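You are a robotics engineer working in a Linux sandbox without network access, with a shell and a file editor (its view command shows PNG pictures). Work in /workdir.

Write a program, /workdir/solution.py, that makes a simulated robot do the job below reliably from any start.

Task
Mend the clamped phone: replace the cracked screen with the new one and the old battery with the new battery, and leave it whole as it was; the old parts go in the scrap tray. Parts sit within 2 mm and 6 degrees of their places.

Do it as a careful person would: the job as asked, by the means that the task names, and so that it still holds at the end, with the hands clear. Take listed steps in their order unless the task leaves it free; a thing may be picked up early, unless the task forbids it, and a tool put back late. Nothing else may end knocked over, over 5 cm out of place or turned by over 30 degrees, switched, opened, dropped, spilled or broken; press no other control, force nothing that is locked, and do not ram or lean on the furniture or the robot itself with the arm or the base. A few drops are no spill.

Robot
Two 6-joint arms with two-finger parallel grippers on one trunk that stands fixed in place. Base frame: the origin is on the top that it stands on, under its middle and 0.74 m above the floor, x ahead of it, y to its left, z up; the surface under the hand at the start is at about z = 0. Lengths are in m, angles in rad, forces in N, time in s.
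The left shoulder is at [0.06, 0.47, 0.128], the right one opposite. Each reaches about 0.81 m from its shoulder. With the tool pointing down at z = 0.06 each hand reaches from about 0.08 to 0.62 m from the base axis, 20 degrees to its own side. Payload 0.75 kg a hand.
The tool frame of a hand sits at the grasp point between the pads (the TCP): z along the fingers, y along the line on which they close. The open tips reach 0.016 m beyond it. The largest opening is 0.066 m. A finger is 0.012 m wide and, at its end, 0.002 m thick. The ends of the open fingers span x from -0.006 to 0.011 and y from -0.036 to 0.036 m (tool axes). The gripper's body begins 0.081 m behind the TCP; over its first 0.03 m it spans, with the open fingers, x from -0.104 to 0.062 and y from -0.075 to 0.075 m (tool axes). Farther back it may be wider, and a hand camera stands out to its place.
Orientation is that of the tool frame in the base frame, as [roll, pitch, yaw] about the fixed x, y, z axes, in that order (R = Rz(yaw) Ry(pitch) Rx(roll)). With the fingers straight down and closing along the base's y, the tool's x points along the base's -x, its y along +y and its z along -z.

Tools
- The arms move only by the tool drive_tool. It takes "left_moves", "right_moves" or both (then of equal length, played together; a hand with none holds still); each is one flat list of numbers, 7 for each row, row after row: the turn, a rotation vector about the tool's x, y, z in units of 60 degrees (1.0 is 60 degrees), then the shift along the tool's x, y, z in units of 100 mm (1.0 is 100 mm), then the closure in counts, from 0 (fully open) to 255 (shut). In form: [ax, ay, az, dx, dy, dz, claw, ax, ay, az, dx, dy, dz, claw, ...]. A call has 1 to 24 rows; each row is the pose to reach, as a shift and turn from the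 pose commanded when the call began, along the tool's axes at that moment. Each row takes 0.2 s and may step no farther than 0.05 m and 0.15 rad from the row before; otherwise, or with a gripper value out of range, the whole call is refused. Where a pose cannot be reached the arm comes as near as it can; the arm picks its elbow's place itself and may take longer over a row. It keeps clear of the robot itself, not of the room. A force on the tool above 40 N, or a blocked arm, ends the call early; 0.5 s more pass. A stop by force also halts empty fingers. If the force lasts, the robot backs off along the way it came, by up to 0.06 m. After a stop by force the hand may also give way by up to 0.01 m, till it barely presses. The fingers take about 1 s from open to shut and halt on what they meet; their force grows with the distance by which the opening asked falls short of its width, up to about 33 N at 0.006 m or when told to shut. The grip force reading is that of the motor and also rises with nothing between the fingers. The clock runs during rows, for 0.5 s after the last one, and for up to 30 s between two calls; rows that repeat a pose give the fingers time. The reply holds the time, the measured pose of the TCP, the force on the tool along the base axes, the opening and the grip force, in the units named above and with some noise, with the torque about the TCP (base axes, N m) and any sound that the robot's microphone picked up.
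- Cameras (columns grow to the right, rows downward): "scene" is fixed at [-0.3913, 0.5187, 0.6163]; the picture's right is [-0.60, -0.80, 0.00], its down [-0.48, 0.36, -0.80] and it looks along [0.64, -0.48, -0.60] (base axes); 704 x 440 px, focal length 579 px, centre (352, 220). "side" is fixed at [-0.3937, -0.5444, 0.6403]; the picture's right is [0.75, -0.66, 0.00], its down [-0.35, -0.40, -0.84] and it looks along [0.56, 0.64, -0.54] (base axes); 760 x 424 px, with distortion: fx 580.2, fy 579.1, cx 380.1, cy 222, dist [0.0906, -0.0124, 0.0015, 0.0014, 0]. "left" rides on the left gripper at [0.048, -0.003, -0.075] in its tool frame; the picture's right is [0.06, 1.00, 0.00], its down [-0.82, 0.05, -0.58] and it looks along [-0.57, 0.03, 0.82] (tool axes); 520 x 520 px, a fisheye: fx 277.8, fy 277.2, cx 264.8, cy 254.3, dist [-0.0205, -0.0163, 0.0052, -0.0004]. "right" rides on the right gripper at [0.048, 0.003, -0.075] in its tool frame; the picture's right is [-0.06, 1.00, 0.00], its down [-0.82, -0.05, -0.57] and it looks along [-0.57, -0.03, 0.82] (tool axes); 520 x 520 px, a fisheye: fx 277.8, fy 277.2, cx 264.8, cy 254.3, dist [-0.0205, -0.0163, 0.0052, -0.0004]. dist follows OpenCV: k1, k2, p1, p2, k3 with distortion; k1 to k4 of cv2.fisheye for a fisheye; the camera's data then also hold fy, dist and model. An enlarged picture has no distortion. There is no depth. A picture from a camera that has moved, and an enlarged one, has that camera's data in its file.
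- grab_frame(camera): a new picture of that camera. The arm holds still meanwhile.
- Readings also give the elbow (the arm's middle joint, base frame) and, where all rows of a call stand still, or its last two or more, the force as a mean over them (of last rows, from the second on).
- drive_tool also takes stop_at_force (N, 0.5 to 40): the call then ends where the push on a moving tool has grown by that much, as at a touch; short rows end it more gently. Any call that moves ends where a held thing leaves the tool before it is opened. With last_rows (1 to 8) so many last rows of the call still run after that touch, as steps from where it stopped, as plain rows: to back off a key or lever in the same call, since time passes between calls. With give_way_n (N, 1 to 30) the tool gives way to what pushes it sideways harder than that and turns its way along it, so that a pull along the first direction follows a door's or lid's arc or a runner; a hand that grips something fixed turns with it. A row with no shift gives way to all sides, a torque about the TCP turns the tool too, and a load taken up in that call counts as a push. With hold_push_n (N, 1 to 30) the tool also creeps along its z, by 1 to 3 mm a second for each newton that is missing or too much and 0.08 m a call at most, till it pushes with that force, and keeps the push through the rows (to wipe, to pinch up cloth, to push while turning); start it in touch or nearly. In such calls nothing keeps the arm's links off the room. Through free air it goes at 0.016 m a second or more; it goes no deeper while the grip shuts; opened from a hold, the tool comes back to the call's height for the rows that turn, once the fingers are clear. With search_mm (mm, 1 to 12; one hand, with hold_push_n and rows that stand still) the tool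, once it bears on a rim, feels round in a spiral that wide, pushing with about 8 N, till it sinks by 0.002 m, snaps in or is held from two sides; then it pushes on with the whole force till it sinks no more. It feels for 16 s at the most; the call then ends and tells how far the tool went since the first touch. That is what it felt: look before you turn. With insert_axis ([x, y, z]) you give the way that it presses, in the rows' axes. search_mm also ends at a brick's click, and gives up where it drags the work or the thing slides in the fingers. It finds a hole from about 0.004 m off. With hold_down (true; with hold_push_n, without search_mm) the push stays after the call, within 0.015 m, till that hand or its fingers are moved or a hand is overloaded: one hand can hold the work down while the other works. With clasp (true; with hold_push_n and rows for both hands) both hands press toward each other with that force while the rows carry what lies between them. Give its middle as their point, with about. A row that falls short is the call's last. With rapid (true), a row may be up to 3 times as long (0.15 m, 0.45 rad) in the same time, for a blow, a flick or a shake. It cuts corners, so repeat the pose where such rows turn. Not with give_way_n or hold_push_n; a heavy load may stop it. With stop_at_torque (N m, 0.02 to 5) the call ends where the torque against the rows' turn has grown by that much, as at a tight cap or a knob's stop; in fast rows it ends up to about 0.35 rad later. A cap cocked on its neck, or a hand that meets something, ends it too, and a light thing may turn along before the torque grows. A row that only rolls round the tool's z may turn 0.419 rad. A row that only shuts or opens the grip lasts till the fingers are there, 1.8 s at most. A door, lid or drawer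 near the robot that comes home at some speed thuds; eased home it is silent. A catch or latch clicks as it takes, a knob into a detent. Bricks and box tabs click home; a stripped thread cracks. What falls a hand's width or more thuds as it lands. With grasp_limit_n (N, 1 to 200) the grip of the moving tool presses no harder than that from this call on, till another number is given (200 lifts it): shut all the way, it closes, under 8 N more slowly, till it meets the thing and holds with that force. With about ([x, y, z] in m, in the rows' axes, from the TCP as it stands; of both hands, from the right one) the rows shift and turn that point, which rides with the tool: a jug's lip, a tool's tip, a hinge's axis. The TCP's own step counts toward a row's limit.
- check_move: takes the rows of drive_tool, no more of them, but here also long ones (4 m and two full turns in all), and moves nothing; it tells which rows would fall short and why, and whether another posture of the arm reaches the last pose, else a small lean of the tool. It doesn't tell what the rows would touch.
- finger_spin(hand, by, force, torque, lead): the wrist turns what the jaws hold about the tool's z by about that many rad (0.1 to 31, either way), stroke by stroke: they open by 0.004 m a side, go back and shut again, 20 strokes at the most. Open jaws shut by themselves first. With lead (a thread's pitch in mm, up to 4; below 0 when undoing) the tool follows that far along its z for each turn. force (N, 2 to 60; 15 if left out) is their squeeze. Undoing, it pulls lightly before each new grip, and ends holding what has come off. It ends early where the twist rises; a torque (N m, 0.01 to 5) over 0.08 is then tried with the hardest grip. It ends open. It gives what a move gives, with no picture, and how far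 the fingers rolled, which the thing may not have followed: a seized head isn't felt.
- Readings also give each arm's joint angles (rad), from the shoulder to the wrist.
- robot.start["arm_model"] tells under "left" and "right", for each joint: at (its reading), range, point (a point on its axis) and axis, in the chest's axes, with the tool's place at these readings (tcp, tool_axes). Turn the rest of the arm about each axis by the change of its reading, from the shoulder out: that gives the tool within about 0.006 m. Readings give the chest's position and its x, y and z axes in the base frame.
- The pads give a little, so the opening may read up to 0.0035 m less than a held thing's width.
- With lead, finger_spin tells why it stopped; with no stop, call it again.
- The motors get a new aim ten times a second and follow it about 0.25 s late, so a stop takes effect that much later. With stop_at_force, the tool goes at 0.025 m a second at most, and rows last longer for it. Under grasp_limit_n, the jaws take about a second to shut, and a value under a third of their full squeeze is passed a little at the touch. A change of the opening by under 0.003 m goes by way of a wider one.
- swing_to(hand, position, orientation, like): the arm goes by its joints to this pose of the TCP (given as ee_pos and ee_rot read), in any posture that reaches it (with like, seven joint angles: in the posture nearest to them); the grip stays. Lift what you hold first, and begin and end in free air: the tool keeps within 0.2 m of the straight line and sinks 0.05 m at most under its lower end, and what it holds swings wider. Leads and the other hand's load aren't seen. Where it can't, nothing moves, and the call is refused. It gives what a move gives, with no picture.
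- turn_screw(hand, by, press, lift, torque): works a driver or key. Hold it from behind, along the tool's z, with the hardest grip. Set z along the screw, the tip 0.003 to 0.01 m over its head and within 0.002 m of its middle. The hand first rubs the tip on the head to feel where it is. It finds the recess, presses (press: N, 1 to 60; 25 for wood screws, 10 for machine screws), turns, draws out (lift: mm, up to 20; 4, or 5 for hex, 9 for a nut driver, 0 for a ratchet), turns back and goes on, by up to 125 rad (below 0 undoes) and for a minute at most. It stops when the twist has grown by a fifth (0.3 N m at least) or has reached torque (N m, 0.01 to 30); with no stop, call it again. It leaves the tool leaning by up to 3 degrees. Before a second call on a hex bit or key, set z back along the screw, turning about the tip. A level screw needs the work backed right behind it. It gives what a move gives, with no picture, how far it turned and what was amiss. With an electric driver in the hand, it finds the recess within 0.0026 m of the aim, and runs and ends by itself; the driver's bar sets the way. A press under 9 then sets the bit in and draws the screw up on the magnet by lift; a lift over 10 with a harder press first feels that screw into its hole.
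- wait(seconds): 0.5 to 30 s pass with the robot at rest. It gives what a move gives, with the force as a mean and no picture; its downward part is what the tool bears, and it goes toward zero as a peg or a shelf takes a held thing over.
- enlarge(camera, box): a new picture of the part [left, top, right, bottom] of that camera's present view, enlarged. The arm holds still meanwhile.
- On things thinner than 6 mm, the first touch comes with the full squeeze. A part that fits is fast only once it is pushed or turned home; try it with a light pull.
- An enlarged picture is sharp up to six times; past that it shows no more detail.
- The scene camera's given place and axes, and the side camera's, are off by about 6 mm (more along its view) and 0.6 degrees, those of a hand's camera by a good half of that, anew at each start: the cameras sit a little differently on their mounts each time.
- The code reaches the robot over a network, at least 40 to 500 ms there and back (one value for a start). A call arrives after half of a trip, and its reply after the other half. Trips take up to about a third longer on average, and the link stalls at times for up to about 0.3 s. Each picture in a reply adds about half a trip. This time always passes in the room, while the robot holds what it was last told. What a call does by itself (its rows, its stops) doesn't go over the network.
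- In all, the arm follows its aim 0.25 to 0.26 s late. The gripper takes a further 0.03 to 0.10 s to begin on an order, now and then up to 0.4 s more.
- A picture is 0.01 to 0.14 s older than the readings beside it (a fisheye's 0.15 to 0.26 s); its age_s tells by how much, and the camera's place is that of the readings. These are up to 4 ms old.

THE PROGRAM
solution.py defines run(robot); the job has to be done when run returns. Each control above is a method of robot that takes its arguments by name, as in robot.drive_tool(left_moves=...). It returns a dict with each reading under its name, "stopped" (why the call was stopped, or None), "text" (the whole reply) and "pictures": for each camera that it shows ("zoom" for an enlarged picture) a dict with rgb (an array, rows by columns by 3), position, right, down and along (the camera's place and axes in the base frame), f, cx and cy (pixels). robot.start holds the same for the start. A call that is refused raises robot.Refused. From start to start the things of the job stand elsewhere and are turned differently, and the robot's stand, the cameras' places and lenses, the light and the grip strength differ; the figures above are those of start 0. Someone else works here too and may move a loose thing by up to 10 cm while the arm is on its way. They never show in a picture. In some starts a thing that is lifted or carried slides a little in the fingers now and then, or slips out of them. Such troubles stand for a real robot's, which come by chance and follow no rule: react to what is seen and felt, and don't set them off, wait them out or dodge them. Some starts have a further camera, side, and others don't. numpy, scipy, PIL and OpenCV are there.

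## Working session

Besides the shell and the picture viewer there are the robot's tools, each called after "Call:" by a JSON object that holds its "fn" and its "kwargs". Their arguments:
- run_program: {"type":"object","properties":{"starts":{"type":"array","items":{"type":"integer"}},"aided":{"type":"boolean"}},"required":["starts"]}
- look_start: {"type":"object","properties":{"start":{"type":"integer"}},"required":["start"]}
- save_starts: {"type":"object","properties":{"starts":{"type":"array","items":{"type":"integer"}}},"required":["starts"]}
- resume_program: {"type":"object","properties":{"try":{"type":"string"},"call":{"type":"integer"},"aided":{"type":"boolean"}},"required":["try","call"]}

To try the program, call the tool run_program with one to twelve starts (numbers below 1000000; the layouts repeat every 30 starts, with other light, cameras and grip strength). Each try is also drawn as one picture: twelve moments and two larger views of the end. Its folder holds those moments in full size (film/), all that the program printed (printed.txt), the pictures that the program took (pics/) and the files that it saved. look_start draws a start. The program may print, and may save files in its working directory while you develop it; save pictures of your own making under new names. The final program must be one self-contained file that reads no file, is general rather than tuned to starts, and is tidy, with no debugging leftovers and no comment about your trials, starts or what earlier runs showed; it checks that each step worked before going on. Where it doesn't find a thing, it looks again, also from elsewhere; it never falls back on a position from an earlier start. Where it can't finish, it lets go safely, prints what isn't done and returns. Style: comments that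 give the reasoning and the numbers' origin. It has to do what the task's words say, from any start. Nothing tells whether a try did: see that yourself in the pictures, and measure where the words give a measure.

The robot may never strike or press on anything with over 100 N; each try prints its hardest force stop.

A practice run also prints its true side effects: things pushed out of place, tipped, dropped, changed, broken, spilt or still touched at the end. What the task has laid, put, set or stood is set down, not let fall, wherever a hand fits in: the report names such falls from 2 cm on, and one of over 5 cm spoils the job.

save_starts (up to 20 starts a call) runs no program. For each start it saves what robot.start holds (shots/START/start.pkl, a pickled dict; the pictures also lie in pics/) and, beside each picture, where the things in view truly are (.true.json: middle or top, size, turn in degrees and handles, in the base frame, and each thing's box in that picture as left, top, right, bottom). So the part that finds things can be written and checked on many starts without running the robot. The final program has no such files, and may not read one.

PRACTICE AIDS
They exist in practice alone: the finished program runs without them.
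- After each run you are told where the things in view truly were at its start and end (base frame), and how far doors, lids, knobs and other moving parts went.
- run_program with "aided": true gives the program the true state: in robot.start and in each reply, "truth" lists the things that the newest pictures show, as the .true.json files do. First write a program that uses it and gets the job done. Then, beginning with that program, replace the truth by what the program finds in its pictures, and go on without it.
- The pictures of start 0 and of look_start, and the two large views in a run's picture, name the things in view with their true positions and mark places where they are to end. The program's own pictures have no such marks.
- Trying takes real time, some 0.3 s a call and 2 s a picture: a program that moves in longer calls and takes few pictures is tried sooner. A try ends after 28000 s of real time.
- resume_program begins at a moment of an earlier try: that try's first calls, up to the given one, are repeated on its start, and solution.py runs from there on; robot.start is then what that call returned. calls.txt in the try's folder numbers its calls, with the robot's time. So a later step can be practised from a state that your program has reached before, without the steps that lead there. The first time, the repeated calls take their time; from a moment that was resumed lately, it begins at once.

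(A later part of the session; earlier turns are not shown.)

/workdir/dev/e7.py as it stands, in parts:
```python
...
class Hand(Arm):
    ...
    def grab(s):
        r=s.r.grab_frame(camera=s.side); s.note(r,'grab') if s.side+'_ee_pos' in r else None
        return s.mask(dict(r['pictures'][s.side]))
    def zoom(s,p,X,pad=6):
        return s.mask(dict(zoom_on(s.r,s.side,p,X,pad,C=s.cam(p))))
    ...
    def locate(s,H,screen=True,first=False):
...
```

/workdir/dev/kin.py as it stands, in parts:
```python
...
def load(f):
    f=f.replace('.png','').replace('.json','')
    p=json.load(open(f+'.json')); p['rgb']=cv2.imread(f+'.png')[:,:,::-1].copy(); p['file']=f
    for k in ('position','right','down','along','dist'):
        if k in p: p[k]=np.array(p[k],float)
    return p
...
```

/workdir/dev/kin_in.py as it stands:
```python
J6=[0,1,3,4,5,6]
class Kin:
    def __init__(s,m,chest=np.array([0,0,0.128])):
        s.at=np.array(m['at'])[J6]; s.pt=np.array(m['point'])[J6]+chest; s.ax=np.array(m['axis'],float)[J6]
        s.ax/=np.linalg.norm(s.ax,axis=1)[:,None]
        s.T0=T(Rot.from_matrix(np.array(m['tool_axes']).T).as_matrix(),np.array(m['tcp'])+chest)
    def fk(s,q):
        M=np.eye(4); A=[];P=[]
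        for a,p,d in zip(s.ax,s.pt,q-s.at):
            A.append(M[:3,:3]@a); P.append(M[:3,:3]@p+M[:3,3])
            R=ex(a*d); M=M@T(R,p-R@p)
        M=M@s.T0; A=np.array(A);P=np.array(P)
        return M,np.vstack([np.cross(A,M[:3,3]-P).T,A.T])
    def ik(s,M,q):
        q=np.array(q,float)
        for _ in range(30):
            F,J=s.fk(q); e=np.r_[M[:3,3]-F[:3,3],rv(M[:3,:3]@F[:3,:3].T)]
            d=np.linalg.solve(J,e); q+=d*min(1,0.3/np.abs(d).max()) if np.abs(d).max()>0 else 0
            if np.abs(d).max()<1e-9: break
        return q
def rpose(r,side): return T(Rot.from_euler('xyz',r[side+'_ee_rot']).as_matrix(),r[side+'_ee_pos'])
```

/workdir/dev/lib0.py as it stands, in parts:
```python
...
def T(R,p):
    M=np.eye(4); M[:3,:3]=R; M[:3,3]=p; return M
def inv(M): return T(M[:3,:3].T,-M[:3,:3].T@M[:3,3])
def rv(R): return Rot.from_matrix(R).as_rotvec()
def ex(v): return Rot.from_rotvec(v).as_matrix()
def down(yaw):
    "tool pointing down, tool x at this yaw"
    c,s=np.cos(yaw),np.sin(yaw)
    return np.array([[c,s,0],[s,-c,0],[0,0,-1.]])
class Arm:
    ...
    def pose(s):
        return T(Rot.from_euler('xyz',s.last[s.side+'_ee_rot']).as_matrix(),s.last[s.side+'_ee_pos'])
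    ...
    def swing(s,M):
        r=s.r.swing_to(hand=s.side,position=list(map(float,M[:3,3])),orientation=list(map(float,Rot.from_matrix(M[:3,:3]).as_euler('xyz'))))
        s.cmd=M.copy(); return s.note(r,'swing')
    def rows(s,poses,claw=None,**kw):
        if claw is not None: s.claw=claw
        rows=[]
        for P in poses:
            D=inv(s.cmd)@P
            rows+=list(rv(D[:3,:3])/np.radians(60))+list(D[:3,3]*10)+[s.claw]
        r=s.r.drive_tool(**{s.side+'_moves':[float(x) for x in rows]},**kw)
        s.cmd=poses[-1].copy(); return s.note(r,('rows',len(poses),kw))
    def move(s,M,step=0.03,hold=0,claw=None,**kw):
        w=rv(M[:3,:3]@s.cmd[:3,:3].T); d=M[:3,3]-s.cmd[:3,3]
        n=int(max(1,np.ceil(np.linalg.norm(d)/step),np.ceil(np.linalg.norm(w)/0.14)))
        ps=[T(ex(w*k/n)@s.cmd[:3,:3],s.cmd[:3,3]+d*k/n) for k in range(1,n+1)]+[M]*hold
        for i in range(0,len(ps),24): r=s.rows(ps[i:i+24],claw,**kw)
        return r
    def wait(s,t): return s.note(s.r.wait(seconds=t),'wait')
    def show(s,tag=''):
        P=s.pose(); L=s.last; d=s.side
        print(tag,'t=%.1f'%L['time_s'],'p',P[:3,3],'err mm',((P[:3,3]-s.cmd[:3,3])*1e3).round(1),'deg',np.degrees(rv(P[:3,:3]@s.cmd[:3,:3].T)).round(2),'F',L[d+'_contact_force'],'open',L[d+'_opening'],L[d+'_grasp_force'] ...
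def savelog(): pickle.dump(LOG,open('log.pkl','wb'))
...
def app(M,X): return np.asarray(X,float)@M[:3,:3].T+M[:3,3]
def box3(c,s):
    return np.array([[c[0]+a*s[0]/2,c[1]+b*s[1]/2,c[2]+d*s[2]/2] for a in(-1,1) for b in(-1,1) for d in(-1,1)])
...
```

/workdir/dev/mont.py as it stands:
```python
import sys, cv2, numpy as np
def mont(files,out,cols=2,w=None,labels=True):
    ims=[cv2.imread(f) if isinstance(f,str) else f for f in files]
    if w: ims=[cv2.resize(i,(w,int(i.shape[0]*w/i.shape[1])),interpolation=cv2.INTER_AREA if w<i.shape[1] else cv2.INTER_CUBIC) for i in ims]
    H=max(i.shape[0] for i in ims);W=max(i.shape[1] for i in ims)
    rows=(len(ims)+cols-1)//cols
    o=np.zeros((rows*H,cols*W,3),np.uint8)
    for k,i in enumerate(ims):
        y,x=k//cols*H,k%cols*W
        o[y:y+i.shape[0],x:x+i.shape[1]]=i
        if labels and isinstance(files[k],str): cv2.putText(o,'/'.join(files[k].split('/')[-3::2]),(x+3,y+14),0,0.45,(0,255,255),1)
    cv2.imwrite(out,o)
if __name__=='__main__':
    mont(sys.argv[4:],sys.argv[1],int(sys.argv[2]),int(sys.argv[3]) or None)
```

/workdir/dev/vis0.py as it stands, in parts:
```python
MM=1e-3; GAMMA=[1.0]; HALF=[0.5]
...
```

View /workdir/dev/p.png

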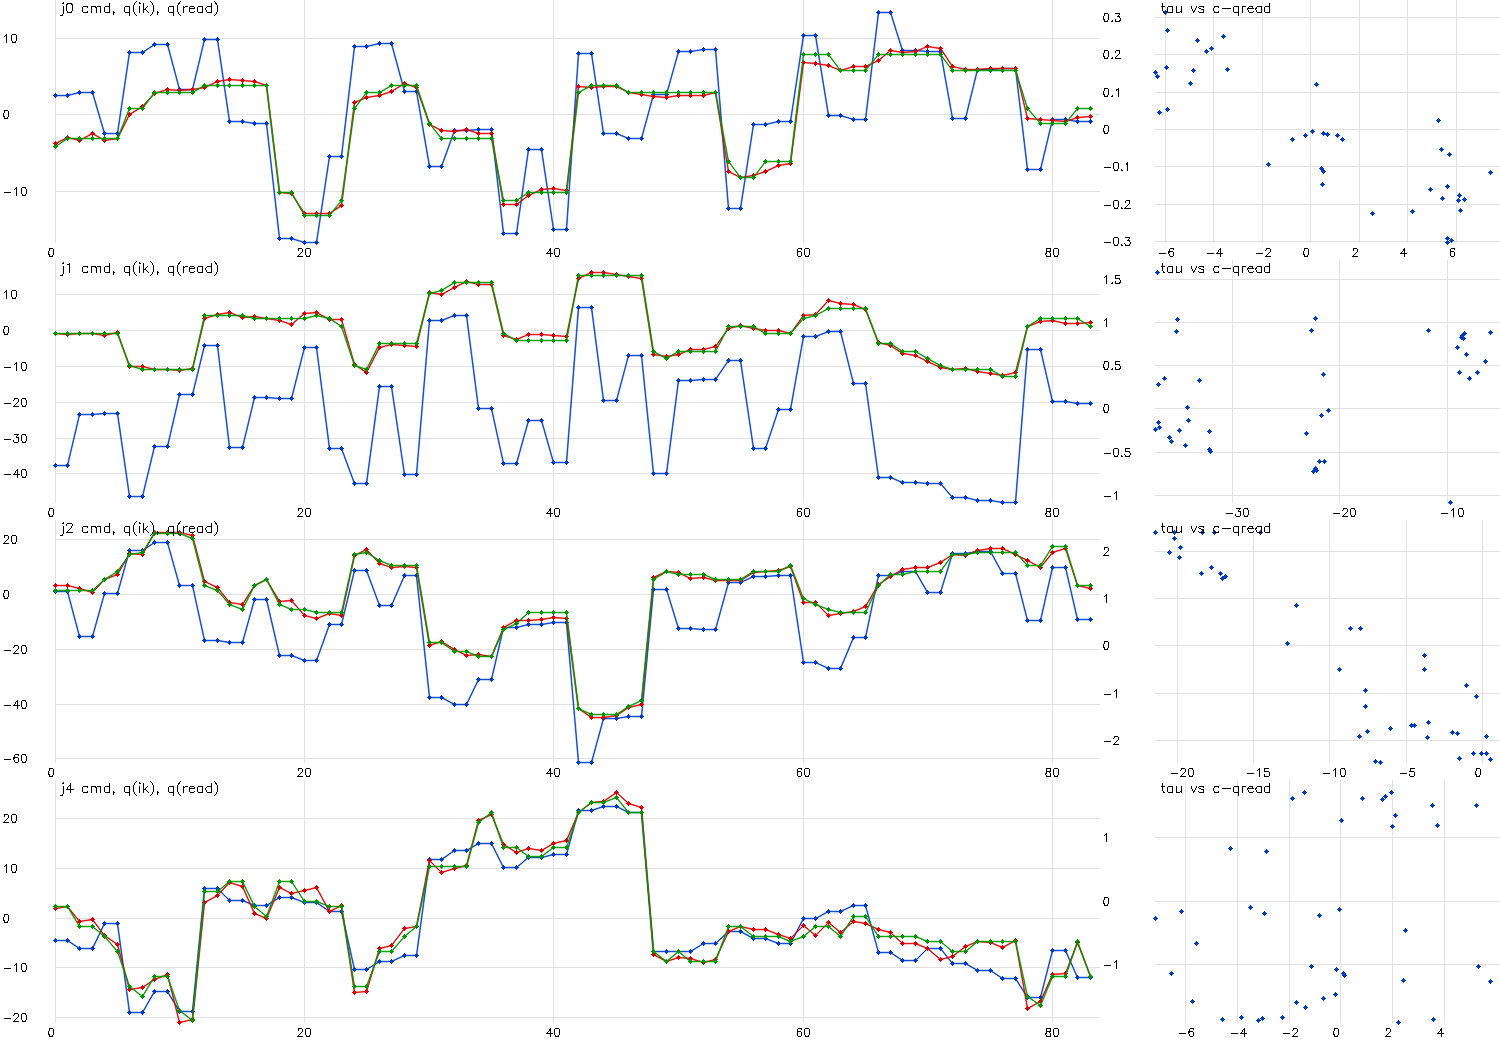

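```bash
cd /workdir; cat >> dev/e7.py <<'EOF'
class Hand2(Hand):
    def __init__(s,robot,side):
        Hand.__init__(s,robot,side); s.bias=np.zeros((3,6))
    def q(s): return s.K.ik(s.pose(),np.array(s.last[s.side+'_joint angles'])[J6])
    def band(s,q):
        r=abs(s.K.fk(q)[1][2,1])
        return np.array([0,-52*r+4.3,-9,0.7,-0.9,0.4])*1e-3, np.array([4.7,33*r-2.7,8.3,2.4,2.4,4.6])*1e-3
    def now(s):
        P=s.pose(); C=P@inv(s.N); return T(s.dR@C[:3,:3],C[:3,3]+s.dp)@s.cal
    def read_goal(s,G):
        C=G@inv(s.cal); return T(s.dR.T@C[:3,:3],C[:3,3]-s.dp)@s.N
    def step(s,G,learn=True):
        q=s.q(); qg=s.K.ik(s.read_goal(G),q); sag,f=s.band(qg); d=qg-q; j=np.arange(6)
        sd=np.where(np.abs(d)>np.array([.5,.5,.7,1.5,1.5,3])*1e-3,np.sign(d),0).astype(int)
        c=np.where(sd!=0,qg+sag+sd*f+s.bias[sd,j],q+sag)
        s.swing(s.K.fk(c)[0]); s.wait(0.5)
        if learn and np.abs(d).max()<0.1: s.bias[sd,j]+=np.where(sd!=0,0.25*np.clip(qg-s.q(),-.004,.004),0)
    def off(s,G):
        P=s.now(); tip=np.array([4.3,0,16])*MM
        return np.r_[(app(P,tip)-app(G,tip))*1e3,np.degrees(rv(P[:3,:3]@G[:3,:3].T))]
    def settle(s,G,tol=(0.5,0.5,0.5),n=8):
        for i in range(n):
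            s.step(G); e=s.off(G)
            if (np.abs(e[:3])<tol).all() and np.abs(e[3:]).max()<0.6: break
        print(' settle',i+1,e.round(2))
    def tip(s,x,y,z,H,yaw=-90):
        R=down(np.radians(yaw)); return T(R,app(H,np.array([x,y,z])*MM)-R@np.array([4.3,0,16])*MM)
    def grip(s,mm,**kw):
        s.rows([s.cmd]*2,claw=int(round(255*(1-mm/66))),**kw)
def resume(robot,start,side='right',claw=0,dp=(-10.8,3.5,6.3),dR=(1.85,-1.15,-3.65)):
    st=pickle.load(open('/workdir/shots/%d/start.pkl'%start,'rb')); now=robot.start; robot.start=st
    A=Hand2(robot,side); A.last=now; A.claw=claw; A.dp=np.array(dp)*MM; A.dR=ex(np.radians(dR)); A.cmd=A.pose(); robot.start=now
    return A
def heard(A): return [l for l in A.last['text'].splitlines() if not l.startswith(('left','right','chest','time_s'))]
EOF
cat > dev/e11.py <<'EOF'
def run(robot):
    A=resume(robot,0); H=T(np.eye(3),[.243,.01,0])
    for yaw,x,y,z in ((-90,0,-60,40),(0,50,0,30),(0,50,30,30),(180,-55,20,30),(90,0,90,40),(-45,50,-30,30)):
        A.step(A.tip(x,y,90,H,yaw)); A.step(A.tip(x,y,z+10,H,yaw)); p=A.grab()
        A.zoom(p,app(H,box3([0,.035,.024],[.05,.04,.004])))
        A.zoom(p,app(H,box3([0,-.011,.024],[.06,.06,.004])))
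        A.step(A.tip(x,y,90,H,yaw))
    for y in (0,-60,80):
        A.step(A.tip(140,y,90,H)); p=A.grab(); A.zoom(p,app(H,box3([.14,0,.008],[.11,.26,.004])))
    A.step(A.tip(0,0,90,H))
    savelog()
EOF
cat dev/lib0.py dev/kin_in.py dev/vis0.py dev/e7.py dev/e11.py > solution.py; cat runs/012_start0/calls.txt | sed -n '41,56p'
```

```text
41 27.7 s grab_frame
42 28.9 s swing_to
43 30.8 s swing_to
44 30.9 s grab_frame
45 32.1 s swing_to
46 35.2 s drive_tool
47 36.7 s drive_tool
48 37.9 s swing_to
49 38.0 s grab_frame
50 40.2 s swing_to
51 40.4 s grab_frame
52 40.8 s enlarge
53 41.0 s enlarge
54 41.2 s enlarge
55 42.2 s swing_to
56 42.4 s grab_frame
```

Call:
{"fn": "resume_program", "kwargs": {"try": "012_start0", "call": 51, "aided": true}}

```text
start 0: the program ran to its end; ended at 103 s after 68 calls; force stops 0; side effects: none; picture: runs/014_start0/film.png
truly, at the start (base frame, m): new battery middle [0.226, 0.227, 0.014], turned -90.0 degrees; new screen middle [0.051, 0.234, 0.006], turned -9.0 degrees; cracked screen middle [0.243, 0.01, 0.027], turned -90.0 degrees; scrap top [0.268, -0.235, 0.004], turned -90.0 degrees; parts board middle [0.383, 0.01, 0.006], turned -90.0 degrees; scrap tray middle [0.268, -0.235, 0.012], turned -90.0 degrees; leaflet middle [0.57, -0.003, 0.133], turned -92.0 degrees; parts board middle [0.184, 0.229, 0.006], turned -90.0 degrees; earpiece middle [0.275, 0.52, 0.007], turned -90.0 degrees; key mat middle [0.211, 0.525, 0.015], turned -90.0 degrees; front shell middle [0.336, 0.565, 0.011], turned -90.0 degrees; parts board middle [0.273, 0.565, 0.006], turned -90.0 degrees; display window middle [0.275, 0.605, 0.013], turned -90.0 degrees
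truly, at the end (base frame, m): new battery middle [0.226, 0.227, 0.014], turned -90.0 degrees; connector bracket middle [0.243, 0.045, 0.025], turned -90.0 degrees; coil plate middle [0.243, -0.001, 0.025], turned -90.0 degrees; new screen middle [0.051, 0.234, 0.006], turned -9.0 degrees; cracked screen middle [0.273, -0.232, 0.007], turned -90.0 degrees; old battery middle [0.243, 0.005, 0.023], turned -90.0 degrees; scrap top [0.268, -0.235, 0.004], turned -90.0 degrees; parts board middle [0.383, 0.01, 0.006], turned -90.0 degrees; parts board middle [0.184, 0.229, 0.006], turned -90.0 degrees; scrap tray middle [0.268, -0.235, 0.012], turned -90.0 degrees; earpiece middle [0.275, 0.52, 0.007], turned -90.0 degrees; key mat middle [0.211, 0.525, 0.015], turned -90.0 degrees; front shell middle [0.336, 0.565, 0.011], turned -90.0 degrees; parts board middle [0.273, 0.565, 0.006], turned -90.0 degrees; leaflet middle [0.57, -0.003, 0.133], turned -92.0 degrees; display window middle [0.275, 0.605, 0.013], turned -90.0 degrees
```

```bash
cd /workdir/runs/014_start0/pics; ls *.png | tr '\n' ' '; z=($(ls *zoom.png)); python3 ../../../dev/mont.py /workdir/dev/m1.png 3 520 ${z[0]} ${z[1]} ${z[3]} ${z[4]} ${z[6]} ${z[8]} ${z[10]} ${z[12]} ${z[13]}
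```

```text
060_right.png 066_right.png 068_zoom.png 069_zoom.png 077_right.png 078_zoom.png 079_zoom.png 087_right.png 088_zoom.png 089_zoom.png 098_right.png 099_zoom.png 100_zoom.png 108_right.png 109_zoom.png 110_zoom.png 119_right.png 120_zoom.png 121_zoom.png 127_right.png 128_zoom.png 131_right.png 132_zoom.png 136_right.png 137_zoom.png 
```

View /workdir/dev/m1.png

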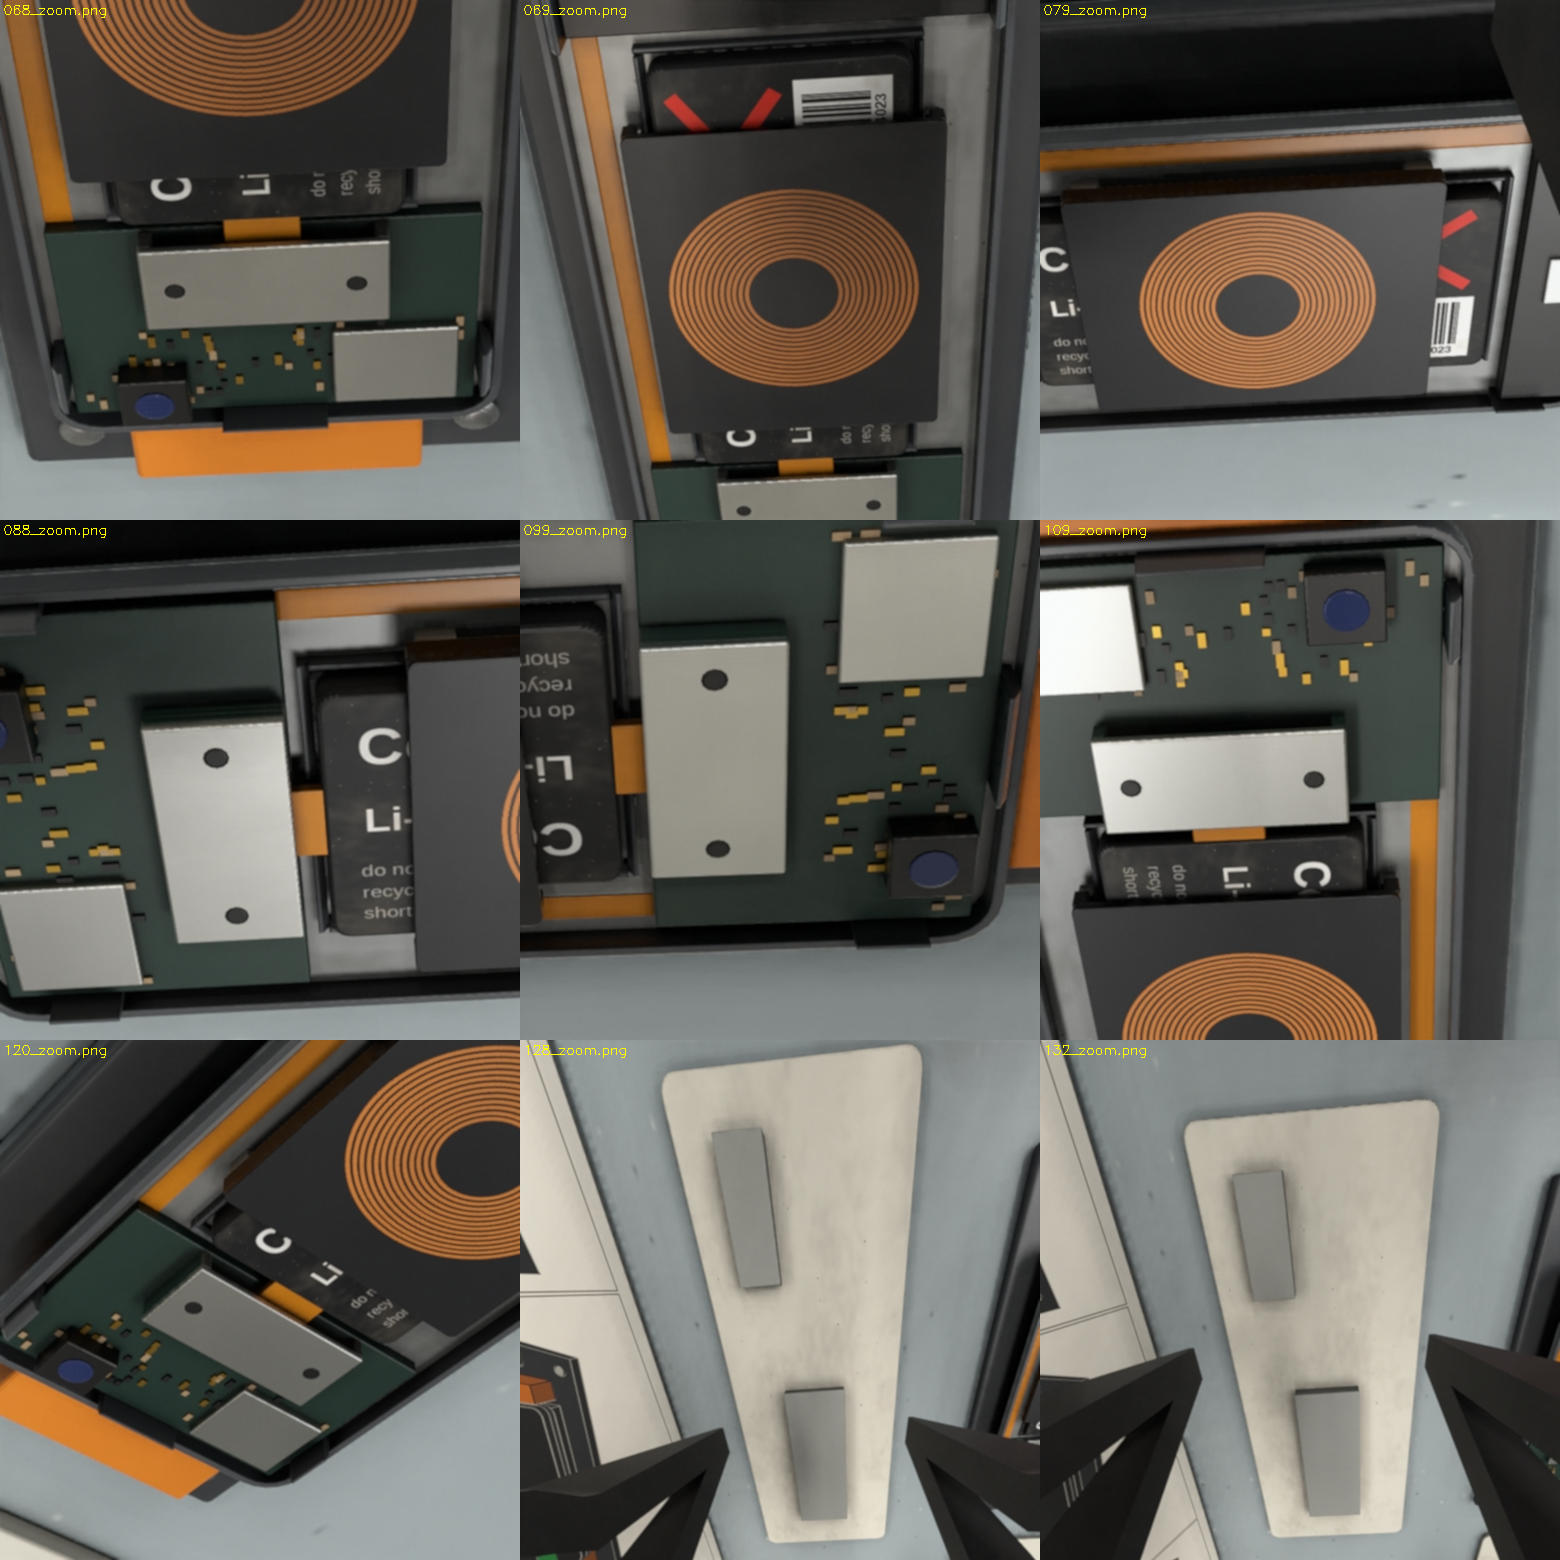

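```bash
cd /workdir; cat > dev/e12.py <<'EOF'
def run(robot):
    A=resume(robot,0); H=T(np.eye(3),[.243,.01,0])
    def take(y,w,z,tag):
        A.step(A.tip(0,y,50,H)); A.grip(w+6); A.locate(H,False)
        A.settle(A.tip(0,y,33,H),(1,1,1)); A.locate(H,False)
        A.settle(A.tip(0,y,29,H)); A.locate(H,False); print(A.off(A.tip(0,y,29,H)))
        A.settle(A.tip(0,y,z,H),(0.7,1,0.5),n=3); A.locate(H,False); print(A.off(A.tip(0,y,z,H))); A.show()
        box=app(H,box3([0,y*MM,.024],[.06,.06,.004])); A.zoom(A.pic,box)
        A.grip(0); A.show('closed'); print(heard(A))
        M=A.cmd.copy()
        for k in range(1,8):
            A.move(T(M[:3,:3],M[:3,3]+[0,0,0.005*k])); A.show('up'); print(heard(A))
        A.zoom(A.grab(),box+[0,0,.015])
    def put(x,y,z):
        A.step(A.tip(0,0,70,H)); A.step(A.tip(x,y,70,H)); A.step(A.tip(x,y,z+12,H)); M=A.cmd.copy(); A.grab()
        A.move(T(M[:3,:3],M[:3,3]-[0,0,0.03]),step=0.002,stop_at_force=3); A.show('down'); print(heard(A),A.now()[:3,3])
        A.grip(60); A.step(A.tip(x,y,60,H)); p=A.grab(); A.zoom(p,app(H,box3([x*MM,y*MM,.01],[.07,.07,.004])))
    def survey():
        A.grip(66)
        for yaw,x,y,z in ((-90,0,25,60),(0,45,0,40),(-90,0,-50,40),(180,-45,0,40)):
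            A.step(A.tip(x,y,80,H,yaw)); A.step(A.tip(x,y,z+5,H,yaw)); p=A.grab()
            A.zoom(p,app(H,box3([0,0,.024],[.062,.134,.004])))
            A.zoom(p,app(H,box3([0,.035,.024],[.05,.04,.004])))
            A.zoom(p,app(H,box3([0,-.011,.024],[.06,.06,.004])))
            A.step(A.tip(x,y,80,H,yaw))
        A.step(A.tip(0,0,80,H))
    take(-11,43,23.7,'coil'); put(130,0,5)
    take(35,30,23.7,'bracket'); put(115,-70,5)
    survey()
    savelog()
EOF
cat dev/lib0.py dev/kin_in.py dev/vis0.py dev/e7.py dev/e12.py > solution.py
```

```text
(no output)
```

Call:
{"fn": "resume_program", "kwargs": {"try": "012_start0", "call": 51, "aided": true}}

```text
start 0: the program ran to its end; ended at 150 s after 127 calls; force stops 0; side effects: none; picture: runs/015_start0/film.png
truly, at the start (base frame, m): new battery middle [0.226, 0.227, 0.014], turned -90.0 degrees; new screen middle [0.051, 0.234, 0.006], turned -9.0 degrees; cracked screen middle [0.243, 0.01, 0.027], turned -90.0 degrees; scrap top [0.268, -0.235, 0.004], turned -90.0 degrees; parts board middle [0.383, 0.01, 0.006], turned -90.0 degrees; scrap tray middle [0.268, -0.235, 0.012], turned -90.0 degrees; leaflet middle [0.57, -0.003, 0.133], turned -92.0 degrees; parts board middle [0.184, 0.229, 0.006], turned -90.0 degrees; earpiece middle [0.275, 0.52, 0.007], turned -90.0 degrees; key mat middle [0.211, 0.525, 0.015], turned -90.0 degrees; front shell middle [0.336, 0.565, 0.011], turned -90.0 degrees; parts board middle [0.273, 0.565, 0.006], turned -90.0 degrees; display window middle [0.275, 0.605, 0.013], turned -90.0 degrees
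truly, at the end (base frame, m): new battery middle [0.226, 0.227, 0.014], turned -90.0 degrees; connector bracket middle [0.361, -0.061, 0.007], turned -90.0 degrees; coil plate middle [0.375, 0.009, 0.012], turned -90.0 degrees; new screen middle [0.051, 0.234, 0.006], turned -9.0 degrees; cracked screen middle [0.273, -0.232, 0.007], turned -90.0 degrees; old battery middle [0.243, 0.005, 0.023], turned -90.0 degrees; scrap top [0.268, -0.235, 0.004], turned -90.0 degrees; parts board middle [0.383, 0.01, 0.006], turned -90.0 degrees; parts board middle [0.184, 0.229, 0.006], turned -90.0 degrees; scrap tray middle [0.268, -0.235, 0.012], turned -90.0 degrees; earpiece middle [0.275, 0.52, 0.007], turned -90.0 degrees; key mat middle [0.211, 0.525, 0.015], turned -90.0 degrees; front shell middle [0.336, 0.565, 0.011], turned -90.0 degrees; parts board middle [0.273, 0.565, 0.006], turned -90.0 degrees; leaflet middle [0.57, -0.003, 0.133], turned -92.0 degrees; display window middle [0.275, 0.605, 0.013], turned -90.0 degrees
es on the row's line, as far along as the tool got
["stopped in row 8 (right hand): the force on the tool changed by as much as was asked; the commanded pose now lies on the row's line, as far along as the tool got"] [0.3743 0.0147 0.0282]
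 locate good 0.84 n 101 rms 0.27 dp [-8.8  4.4  6.4] dR [ 1.79 -0.26 -3.69] tool [-2.5 42.3 66.8]
 settle 2 [-0.3   0.18  0.93  0.14  0.11  0.22]
 locate good 0.86 n 96 rms 0.30 dp [-8.7  5.1  6.6] dR [ 1.6  -0.15 -3.66] tool [ 0.7 39.9 49.6]
 settle 5 [-0.35  0.32 -0.04  0.08  0.07 -0.15]
 locate good 0.91 n 95 rms 0.39 dp [-9.6  4.4  6.7] dR [ 1.85 -0.32 -3.64] tool [ 0.4 39.3 45. ]
[-0.8891  0.0827  0.3113  0.3197 -0.1114 -0.126 ]
 settle 1 [-0.57  0.42  0.11  0.09  0.06 -0.01]
 locate good 0.83 n 93 rms 0.18 dp [-10.1   3.8   6.3] dR [ 2.1 -0.7 -3.6] tool [ 0.6 39.6 39.6]
[-0.4491  0.2206 -0.1021  0.3271 -0.3323  0.0142]
 t=93.0 p [0.2472 0.0422 0.0378] err mm [-4.8 -3.9 -9.8] deg [-1.43  0.54  0.01] F [-2.6, -8.4, -0.5] open 0.0355 0.0 
closed t=94.7 p [0.2466 0.0424 0.0378] err mm [-5.4 -3.7 -9.8] deg [-1.44  0.66  0.01] F [-3.2, -6.9, 1.1] open 0.029 33.0 
[]
up t=95.6 p [0.2467 0.0426 0.0395] err mm [ -5.3  -3.5 -13.1] deg [-1.56  0.76  0.12] F [-2.8, -8.5, -0.5] open 0.029 33.1 
['heard: pop']
up t=96.4 p [0.2465 0.0416 0.0404] err mm [ -5.5  -4.5 -17.2] deg [-1.86  0.86  0.11] F [-1.4, -4.4, -1.4] open 0.029 32.5 
[]
up t=97.2 p [0.2462 0.041  0.0428] err mm [ -5.8  -5.1 -19.8] deg [-2.15  0.9   0.11] F [-2.0, -3.9, -2.7] open 0.029 33.4 
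[]
up t=98.1 p [0.2467 0.0409 0.0468] err mm [ -5.3  -5.2 -20.8] deg [-2.38  1.    0.11] F [-1.3, -2.5, -2.2] open 0.029 33.3 
[]
up t=98.9 p [0.2473 0.0425 0.0533] err mm [ -4.7  -3.6 -19.3] deg [-2.15  0.9   0.11] F [-1.9, -3.4, -2.0] open 0.029 33.2 
[]
up t=99.8 p [0.2468 0.0417 0.0547] err mm [ -5.2  -4.4 -22.9] deg [-2.56  1.1   0.1 ] F [-0.8, -2.4, -2.1] open 0.029 33.4 
[]
up t=100.6 p [0.2469 0.0415 0.0592] err mm [ -5.1  -4.6 -23.4] deg [-2.56  1.1   0.1 ] F [-0.6, -1.3, -3.1] open 0.029 32.9 
[]
down t=110.2 p [ 0.3634 -0.0624  0.0206] err mm [ 1.2 -2.3 14.4] deg [-0.33  0.46 -0.  ] F [-0.4, -1.0, 0.2] open 0.029 32.4 stopped in row 8 (right hand): the force on the tool changed by as much as was asked; the commanded pose now lies on the row's line, as far along as the tool got
["stopped in row 8 (right hand): the force on the tool changed by as much as was asked; the commanded pose now lies on the row's line, as far along as the tool got"] [ 0.3586 -0.0552  0.0224]
```

```bash
cd /workdir/runs/015_start0/pics; cut -c1-190 ../printed.txt | grep -v '^\[\]$'; ls *zoom.png | tr '\n' ' '; z=($(ls *zoom.png)); python3 ../../../dev/mont.py /workdir/dev/m1.png 3 520 ${z[@]:0:9}
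```

```text
 locate good 0.90 n 168 rms 0.31 dp [-11.6   1.8   6. ] dR [ 2.44 -1.41 -3.76] tool [-0.1 -7.3 66.7]
 settle 1 [-0.72  0.11 -0.46  0.07  0.1  -0.27]
 locate good 0.94 n 156 rms 0.30 dp [-11.4   2.7   6. ] dR [ 2.12 -1.41 -3.66] tool [ 0.7 -6.2 48.2]
 settle 1 [ 0.02  0.23 -0.01  0.04 -0.12 -0.16]
 locate good 0.93 n 155 rms 0.29 dp [-11.2   2.7   6.3] dR [ 2.07 -1.38 -3.64] tool [ 1.3 -6.3 45.1]
[ 0.1484  0.141   0.2665 -0.0073 -0.0888 -0.1536]
 settle 1 [-0.61 -0.02 -0.25 -0.02  0.13  0.19]
 locate good 0.93 n 151 rms 0.26 dp [-9.1  2.9  6.2] dR [ 1.99 -0.45 -3.55] tool [ 1.2 -6.4 39.2]
[-0.2034  0.1575 -0.4822 -0.0625  1.0561  0.3013]
 t=51.0 p [ 0.2474 -0.0028  0.0377] err mm [-0.4 -1.8 -4.6] deg [-0.71  0.22 -0.14] F [0.1, 1.3, 2.8] open 0.049 0.1 
closed t=52.8 p [ 0.2465 -0.0031  0.0367] err mm [-1.3 -2.1 -5.6] deg [-0.72  0.39 -0.2 ] F [-0.2, -0.6, 4.5] open 0.042 33.0 
up t=53.6 p [ 0.2464 -0.0031  0.0368] err mm [ -1.4  -2.1 -10.5] deg [-0.72  0.39 -0.2 ] F [-0.8, -1.2, -2.5] open 0.042 32.5 
up t=54.5 p [ 0.2458 -0.0062  0.0369] err mm [ -2.   -5.2 -15.4] deg [-1.77  0.6  -0.16] F [-1.5, -2.5, -0.9] open 0.042 32.3 
['heard: pop']
up t=55.3 p [ 0.2454 -0.0067  0.04  ] err mm [ -2.4  -5.7 -17.3] deg [-2.18  0.8  -0.11] F [-1.0, -3.5, -1.7] open 0.042 33.0 
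up t=56.1 p [ 0.2453 -0.0073  0.0423] err mm [ -2.5  -6.3 -20. ] deg [-2.48  0.95 -0.12] F [-0.6, -2.0, -2.1] open 0.042 32.9 
up t=57.0 p [ 0.2455 -0.0067  0.0463] err mm [ -2.3  -5.7 -21. ] deg [-2.65  0.94 -0.12] F [-0.3, -1.0, -2.6] open 0.042 32.3 
up t=57.8 p [ 0.2454 -0.0067  0.0493] err mm [ -2.4  -5.7 -23. ] deg [-2.77  1.05 -0.13] F [-0.3, -0.8, -2.8] open 0.042 32.5 
up t=58.7 p [ 0.2451 -0.0072  0.0542] err mm [ -2.7  -6.2 -23.1] deg [-2.77  1.05 -0.13] F [0.1, -0.2, -3.4] open 0.042 33.1 
down t=68.6 p [0.3784 0.0085 0.0266] err mm [ 0.8 -4.5  0.8] deg [-1.59  1.29 -0.31] F [-2.7, -3.4, 0.5] open 0.042 32.8 stopped in row 8 (right hand): the force on the tool changed by as mu
["stopped in row 8 (right hand): the force on the tool changed by as much as was asked; the commanded pose now lies on the row's line, as far along as the tool got"] [0.3743 0.0147 0.0282]
 locate good 0.84 n 101 rms 0.27 dp [-8.8  4.4  6.4] dR [ 1.79 -0.26 -3.69] tool [-2.5 42.3 66.8]
 settle 2 [-0.3   0.18  0.93  0.14  0.11  0.22]
 locate good 0.86 n 96 rms 0.30 dp [-8.7  5.1  6.6] dR [ 1.6  -0.15 -3.66] tool [ 0.7 39.9 49.6]
 settle 5 [-0.35  0.32 -0.04  0.08  0.07 -0.15]
 locate good 0.91 n 95 rms 0.39 dp [-9.6  4.4  6.7] dR [ 1.85 -0.32 -3.64] tool [ 0.4 39.3 45. ]
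[-0.8891  0.0827  0.3113  0.3197 -0.1114 -0.126 ]
 settle 1 [-0.57  0.42  0.11  0.09  0.06 -0.01]
 locate good 0.83 n 93 rms 0.18 dp [-10.1   3.8   6.3] dR [ 2.1 -0.7 -3.6] tool [ 0.6 39.6 39.6]
[-0.4491  0.2206 -0.1021  0.3271 -0.3323  0.0142]
 t=93.0 p [0.2472 0.0422 0.0378] err mm [-4.8 -3.9 -9.8] deg [-1.43  0.54  0.01] F [-2.6, -8.4, -0.5] open 0.0355 0.0 
closed t=94.7 p [0.2466 0.0424 0.0378] err mm [-5.4 -3.7 -9.8] deg [-1.44  0.66  0.01] F [-3.2, -6.9, 1.1] open 0.029 33.0 
up t=95.6 p [0.2467 0.0426 0.0395] err mm [ -5.3  -3.5 -13.1] deg [-1.56  0.76  0.12] F [-2.8, -8.5, -0.5] open 0.029 33.1 
['heard: pop']
up t=96.4 p [0.2465 0.0416 0.0404] err mm [ -5.5  -4.5 -17.2] deg [-1.86  0.86  0.11] F [-1.4, -4.4, -1.4] open 0.029 32.5 
up t=97.2 p [0.2462 0.041  0.0428] err mm [ -5.8  -5.1 -19.8] deg [-2.15  0.9   0.11] F [-2.0, -3.9, -2.7] open 0.029 33.4 
up t=98.1 p [0.2467 0.0409 0.0468] err mm [ -5.3  -5.2 -20.8] deg [-2.38  1.    0.11] F [-1.3, -2.5, -2.2] open 0.029 33.3 
up t=98.9 p [0.2473 0.0425 0.0533] err mm [ -4.7  -3.6 -19.3] deg [-2.15  0.9   0.11] F [-1.9, -3.4, -2.0] open 0.029 33.2 
up t=99.8 p [0.2468 0.0417 0.0547] err mm [ -5.2  -4.4 -22.9] deg [-2.56  1.1   0.1 ] F [-0.8, -2.4, -2.1] open 0.029 33.4 
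up t=100.6 p [0.2469 0.0415 0.0592] err mm [ -5.1  -4.6 -23.4] deg [-2.56  1.1   0.1 ] F [-0.6, -1.3, -3.1] open 0.029 32.9 
down t=110.2 p [ 0.3634 -0.0624  0.0206] err mm [ 1.2 -2.3 14.4] deg [-0.33  0.46 -0.  ] F [-0.4, -1.0, 0.2] open 0.029 32.4 stopped in row 8 (right hand): the force on the tool changed by a
["stopped in row 8 (right hand): the force on the tool changed by as much as was asked; the commanded pose now lies on the row's line, as far along as the tool got"] [ 0.3586 -0.0552  0.0224
077_zoom.png 088_zoom.png 104_zoom.png 131_zoom.png 143_zoom.png 158_zoom.png 166_zoom.png 167_zoom.png 168_zoom.png 177_zoom.png 178_zoom.png 179_zoom.png 188_zoom.png 189_zoom.png 190_zoom.png 199_zoom.png 200_zoom.png 201_zoom.png 
```

View /workdir/dev/m1.png

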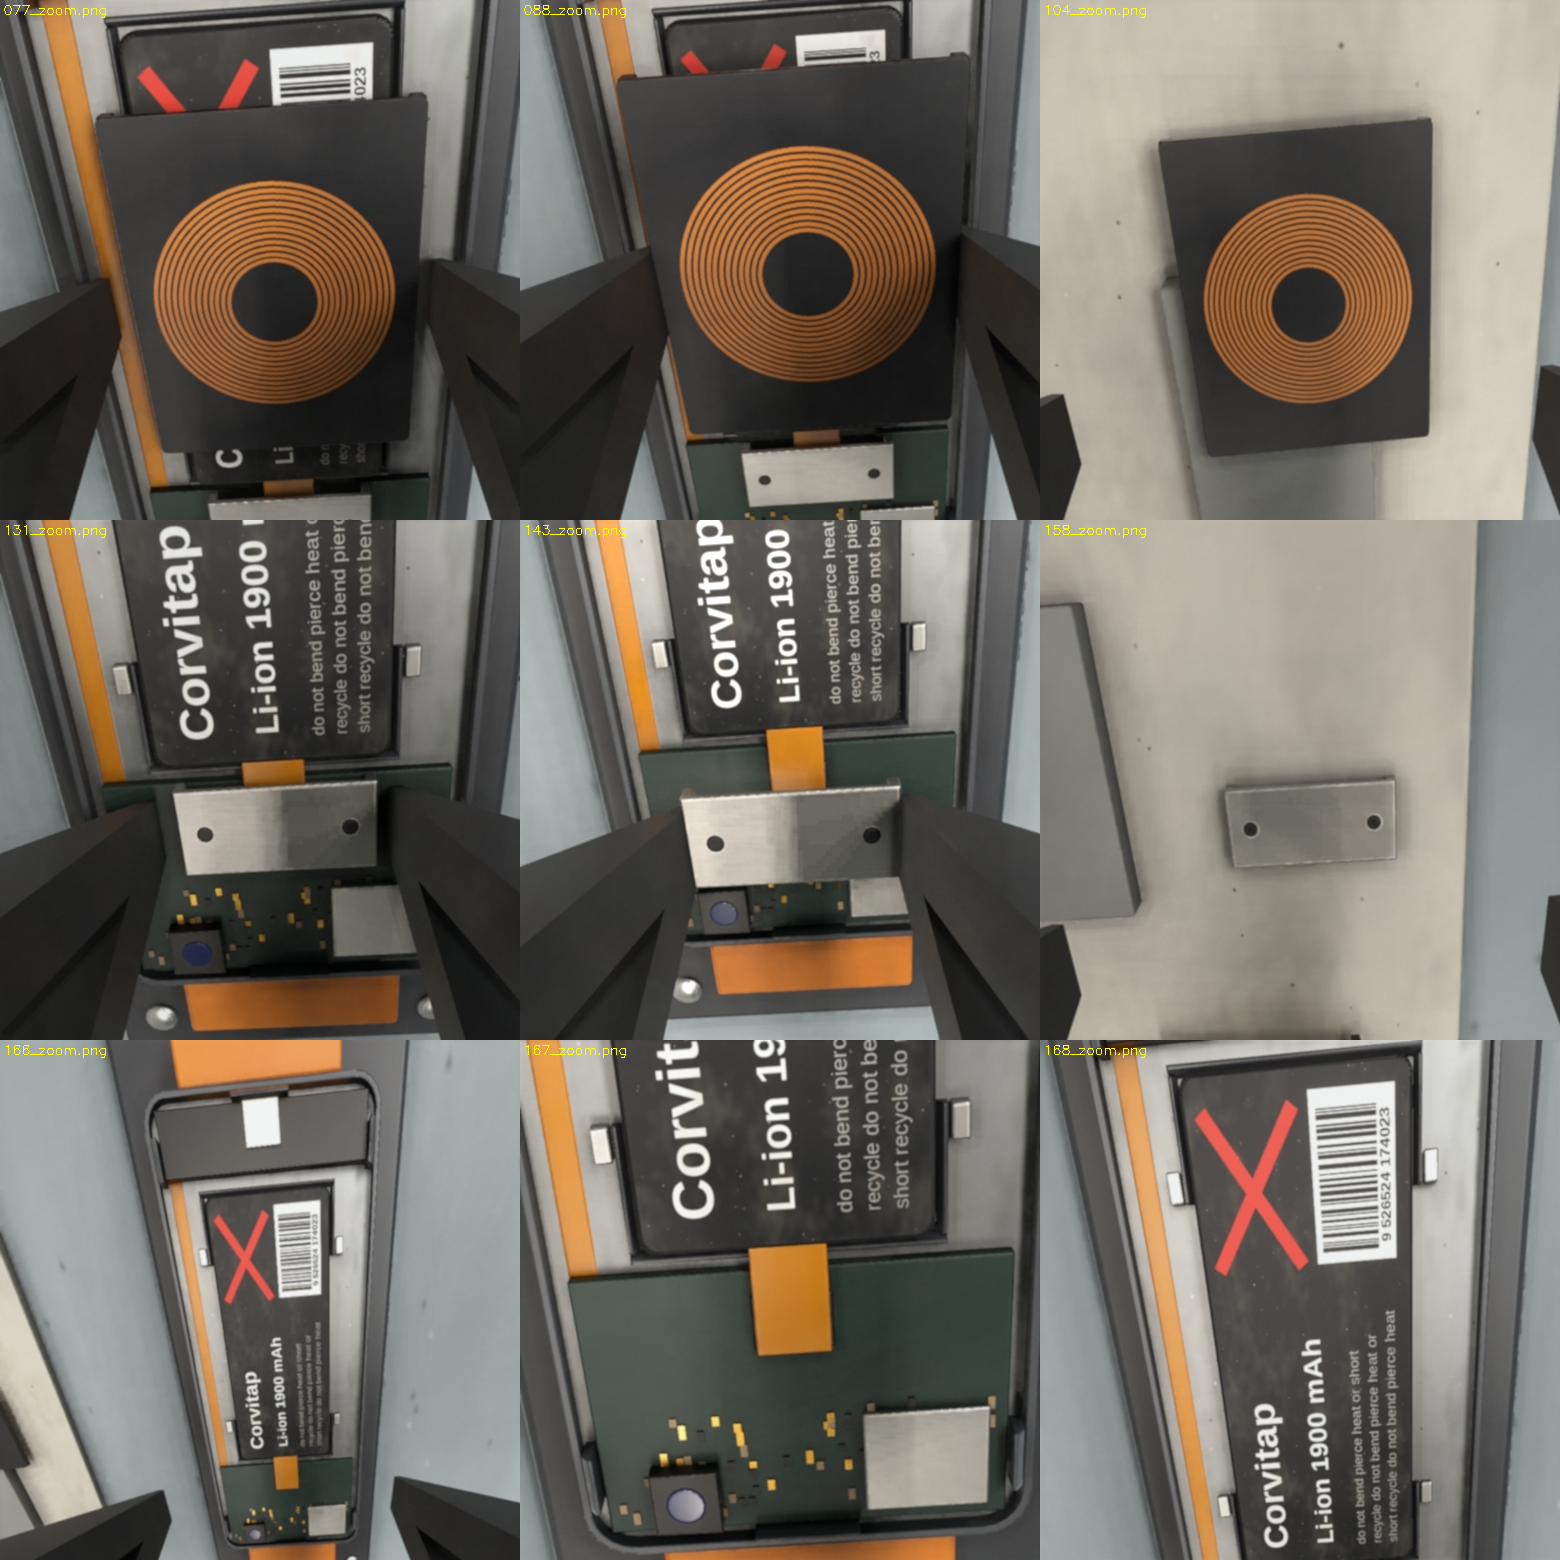

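```bash
cd /workdir/runs/015_start0/pics; python3 - <<'EOF'
import cv2,numpy as np,sys
sys.path.insert(0,'/workdir/dev')
from mont import mont
ims=[(255*(cv2.imread(f+'_zoom.png')/255.)**.6).astype(np.uint8) for f in ('178','179','189','190','200','201')]
mont(ims,'/workdir/dev/m1.png',3,520)
EOF
tail -3 ../calls.txt
```

```text
176 147.1 s wait
177 149.2 s swing_to
178 150.3 s wait
```

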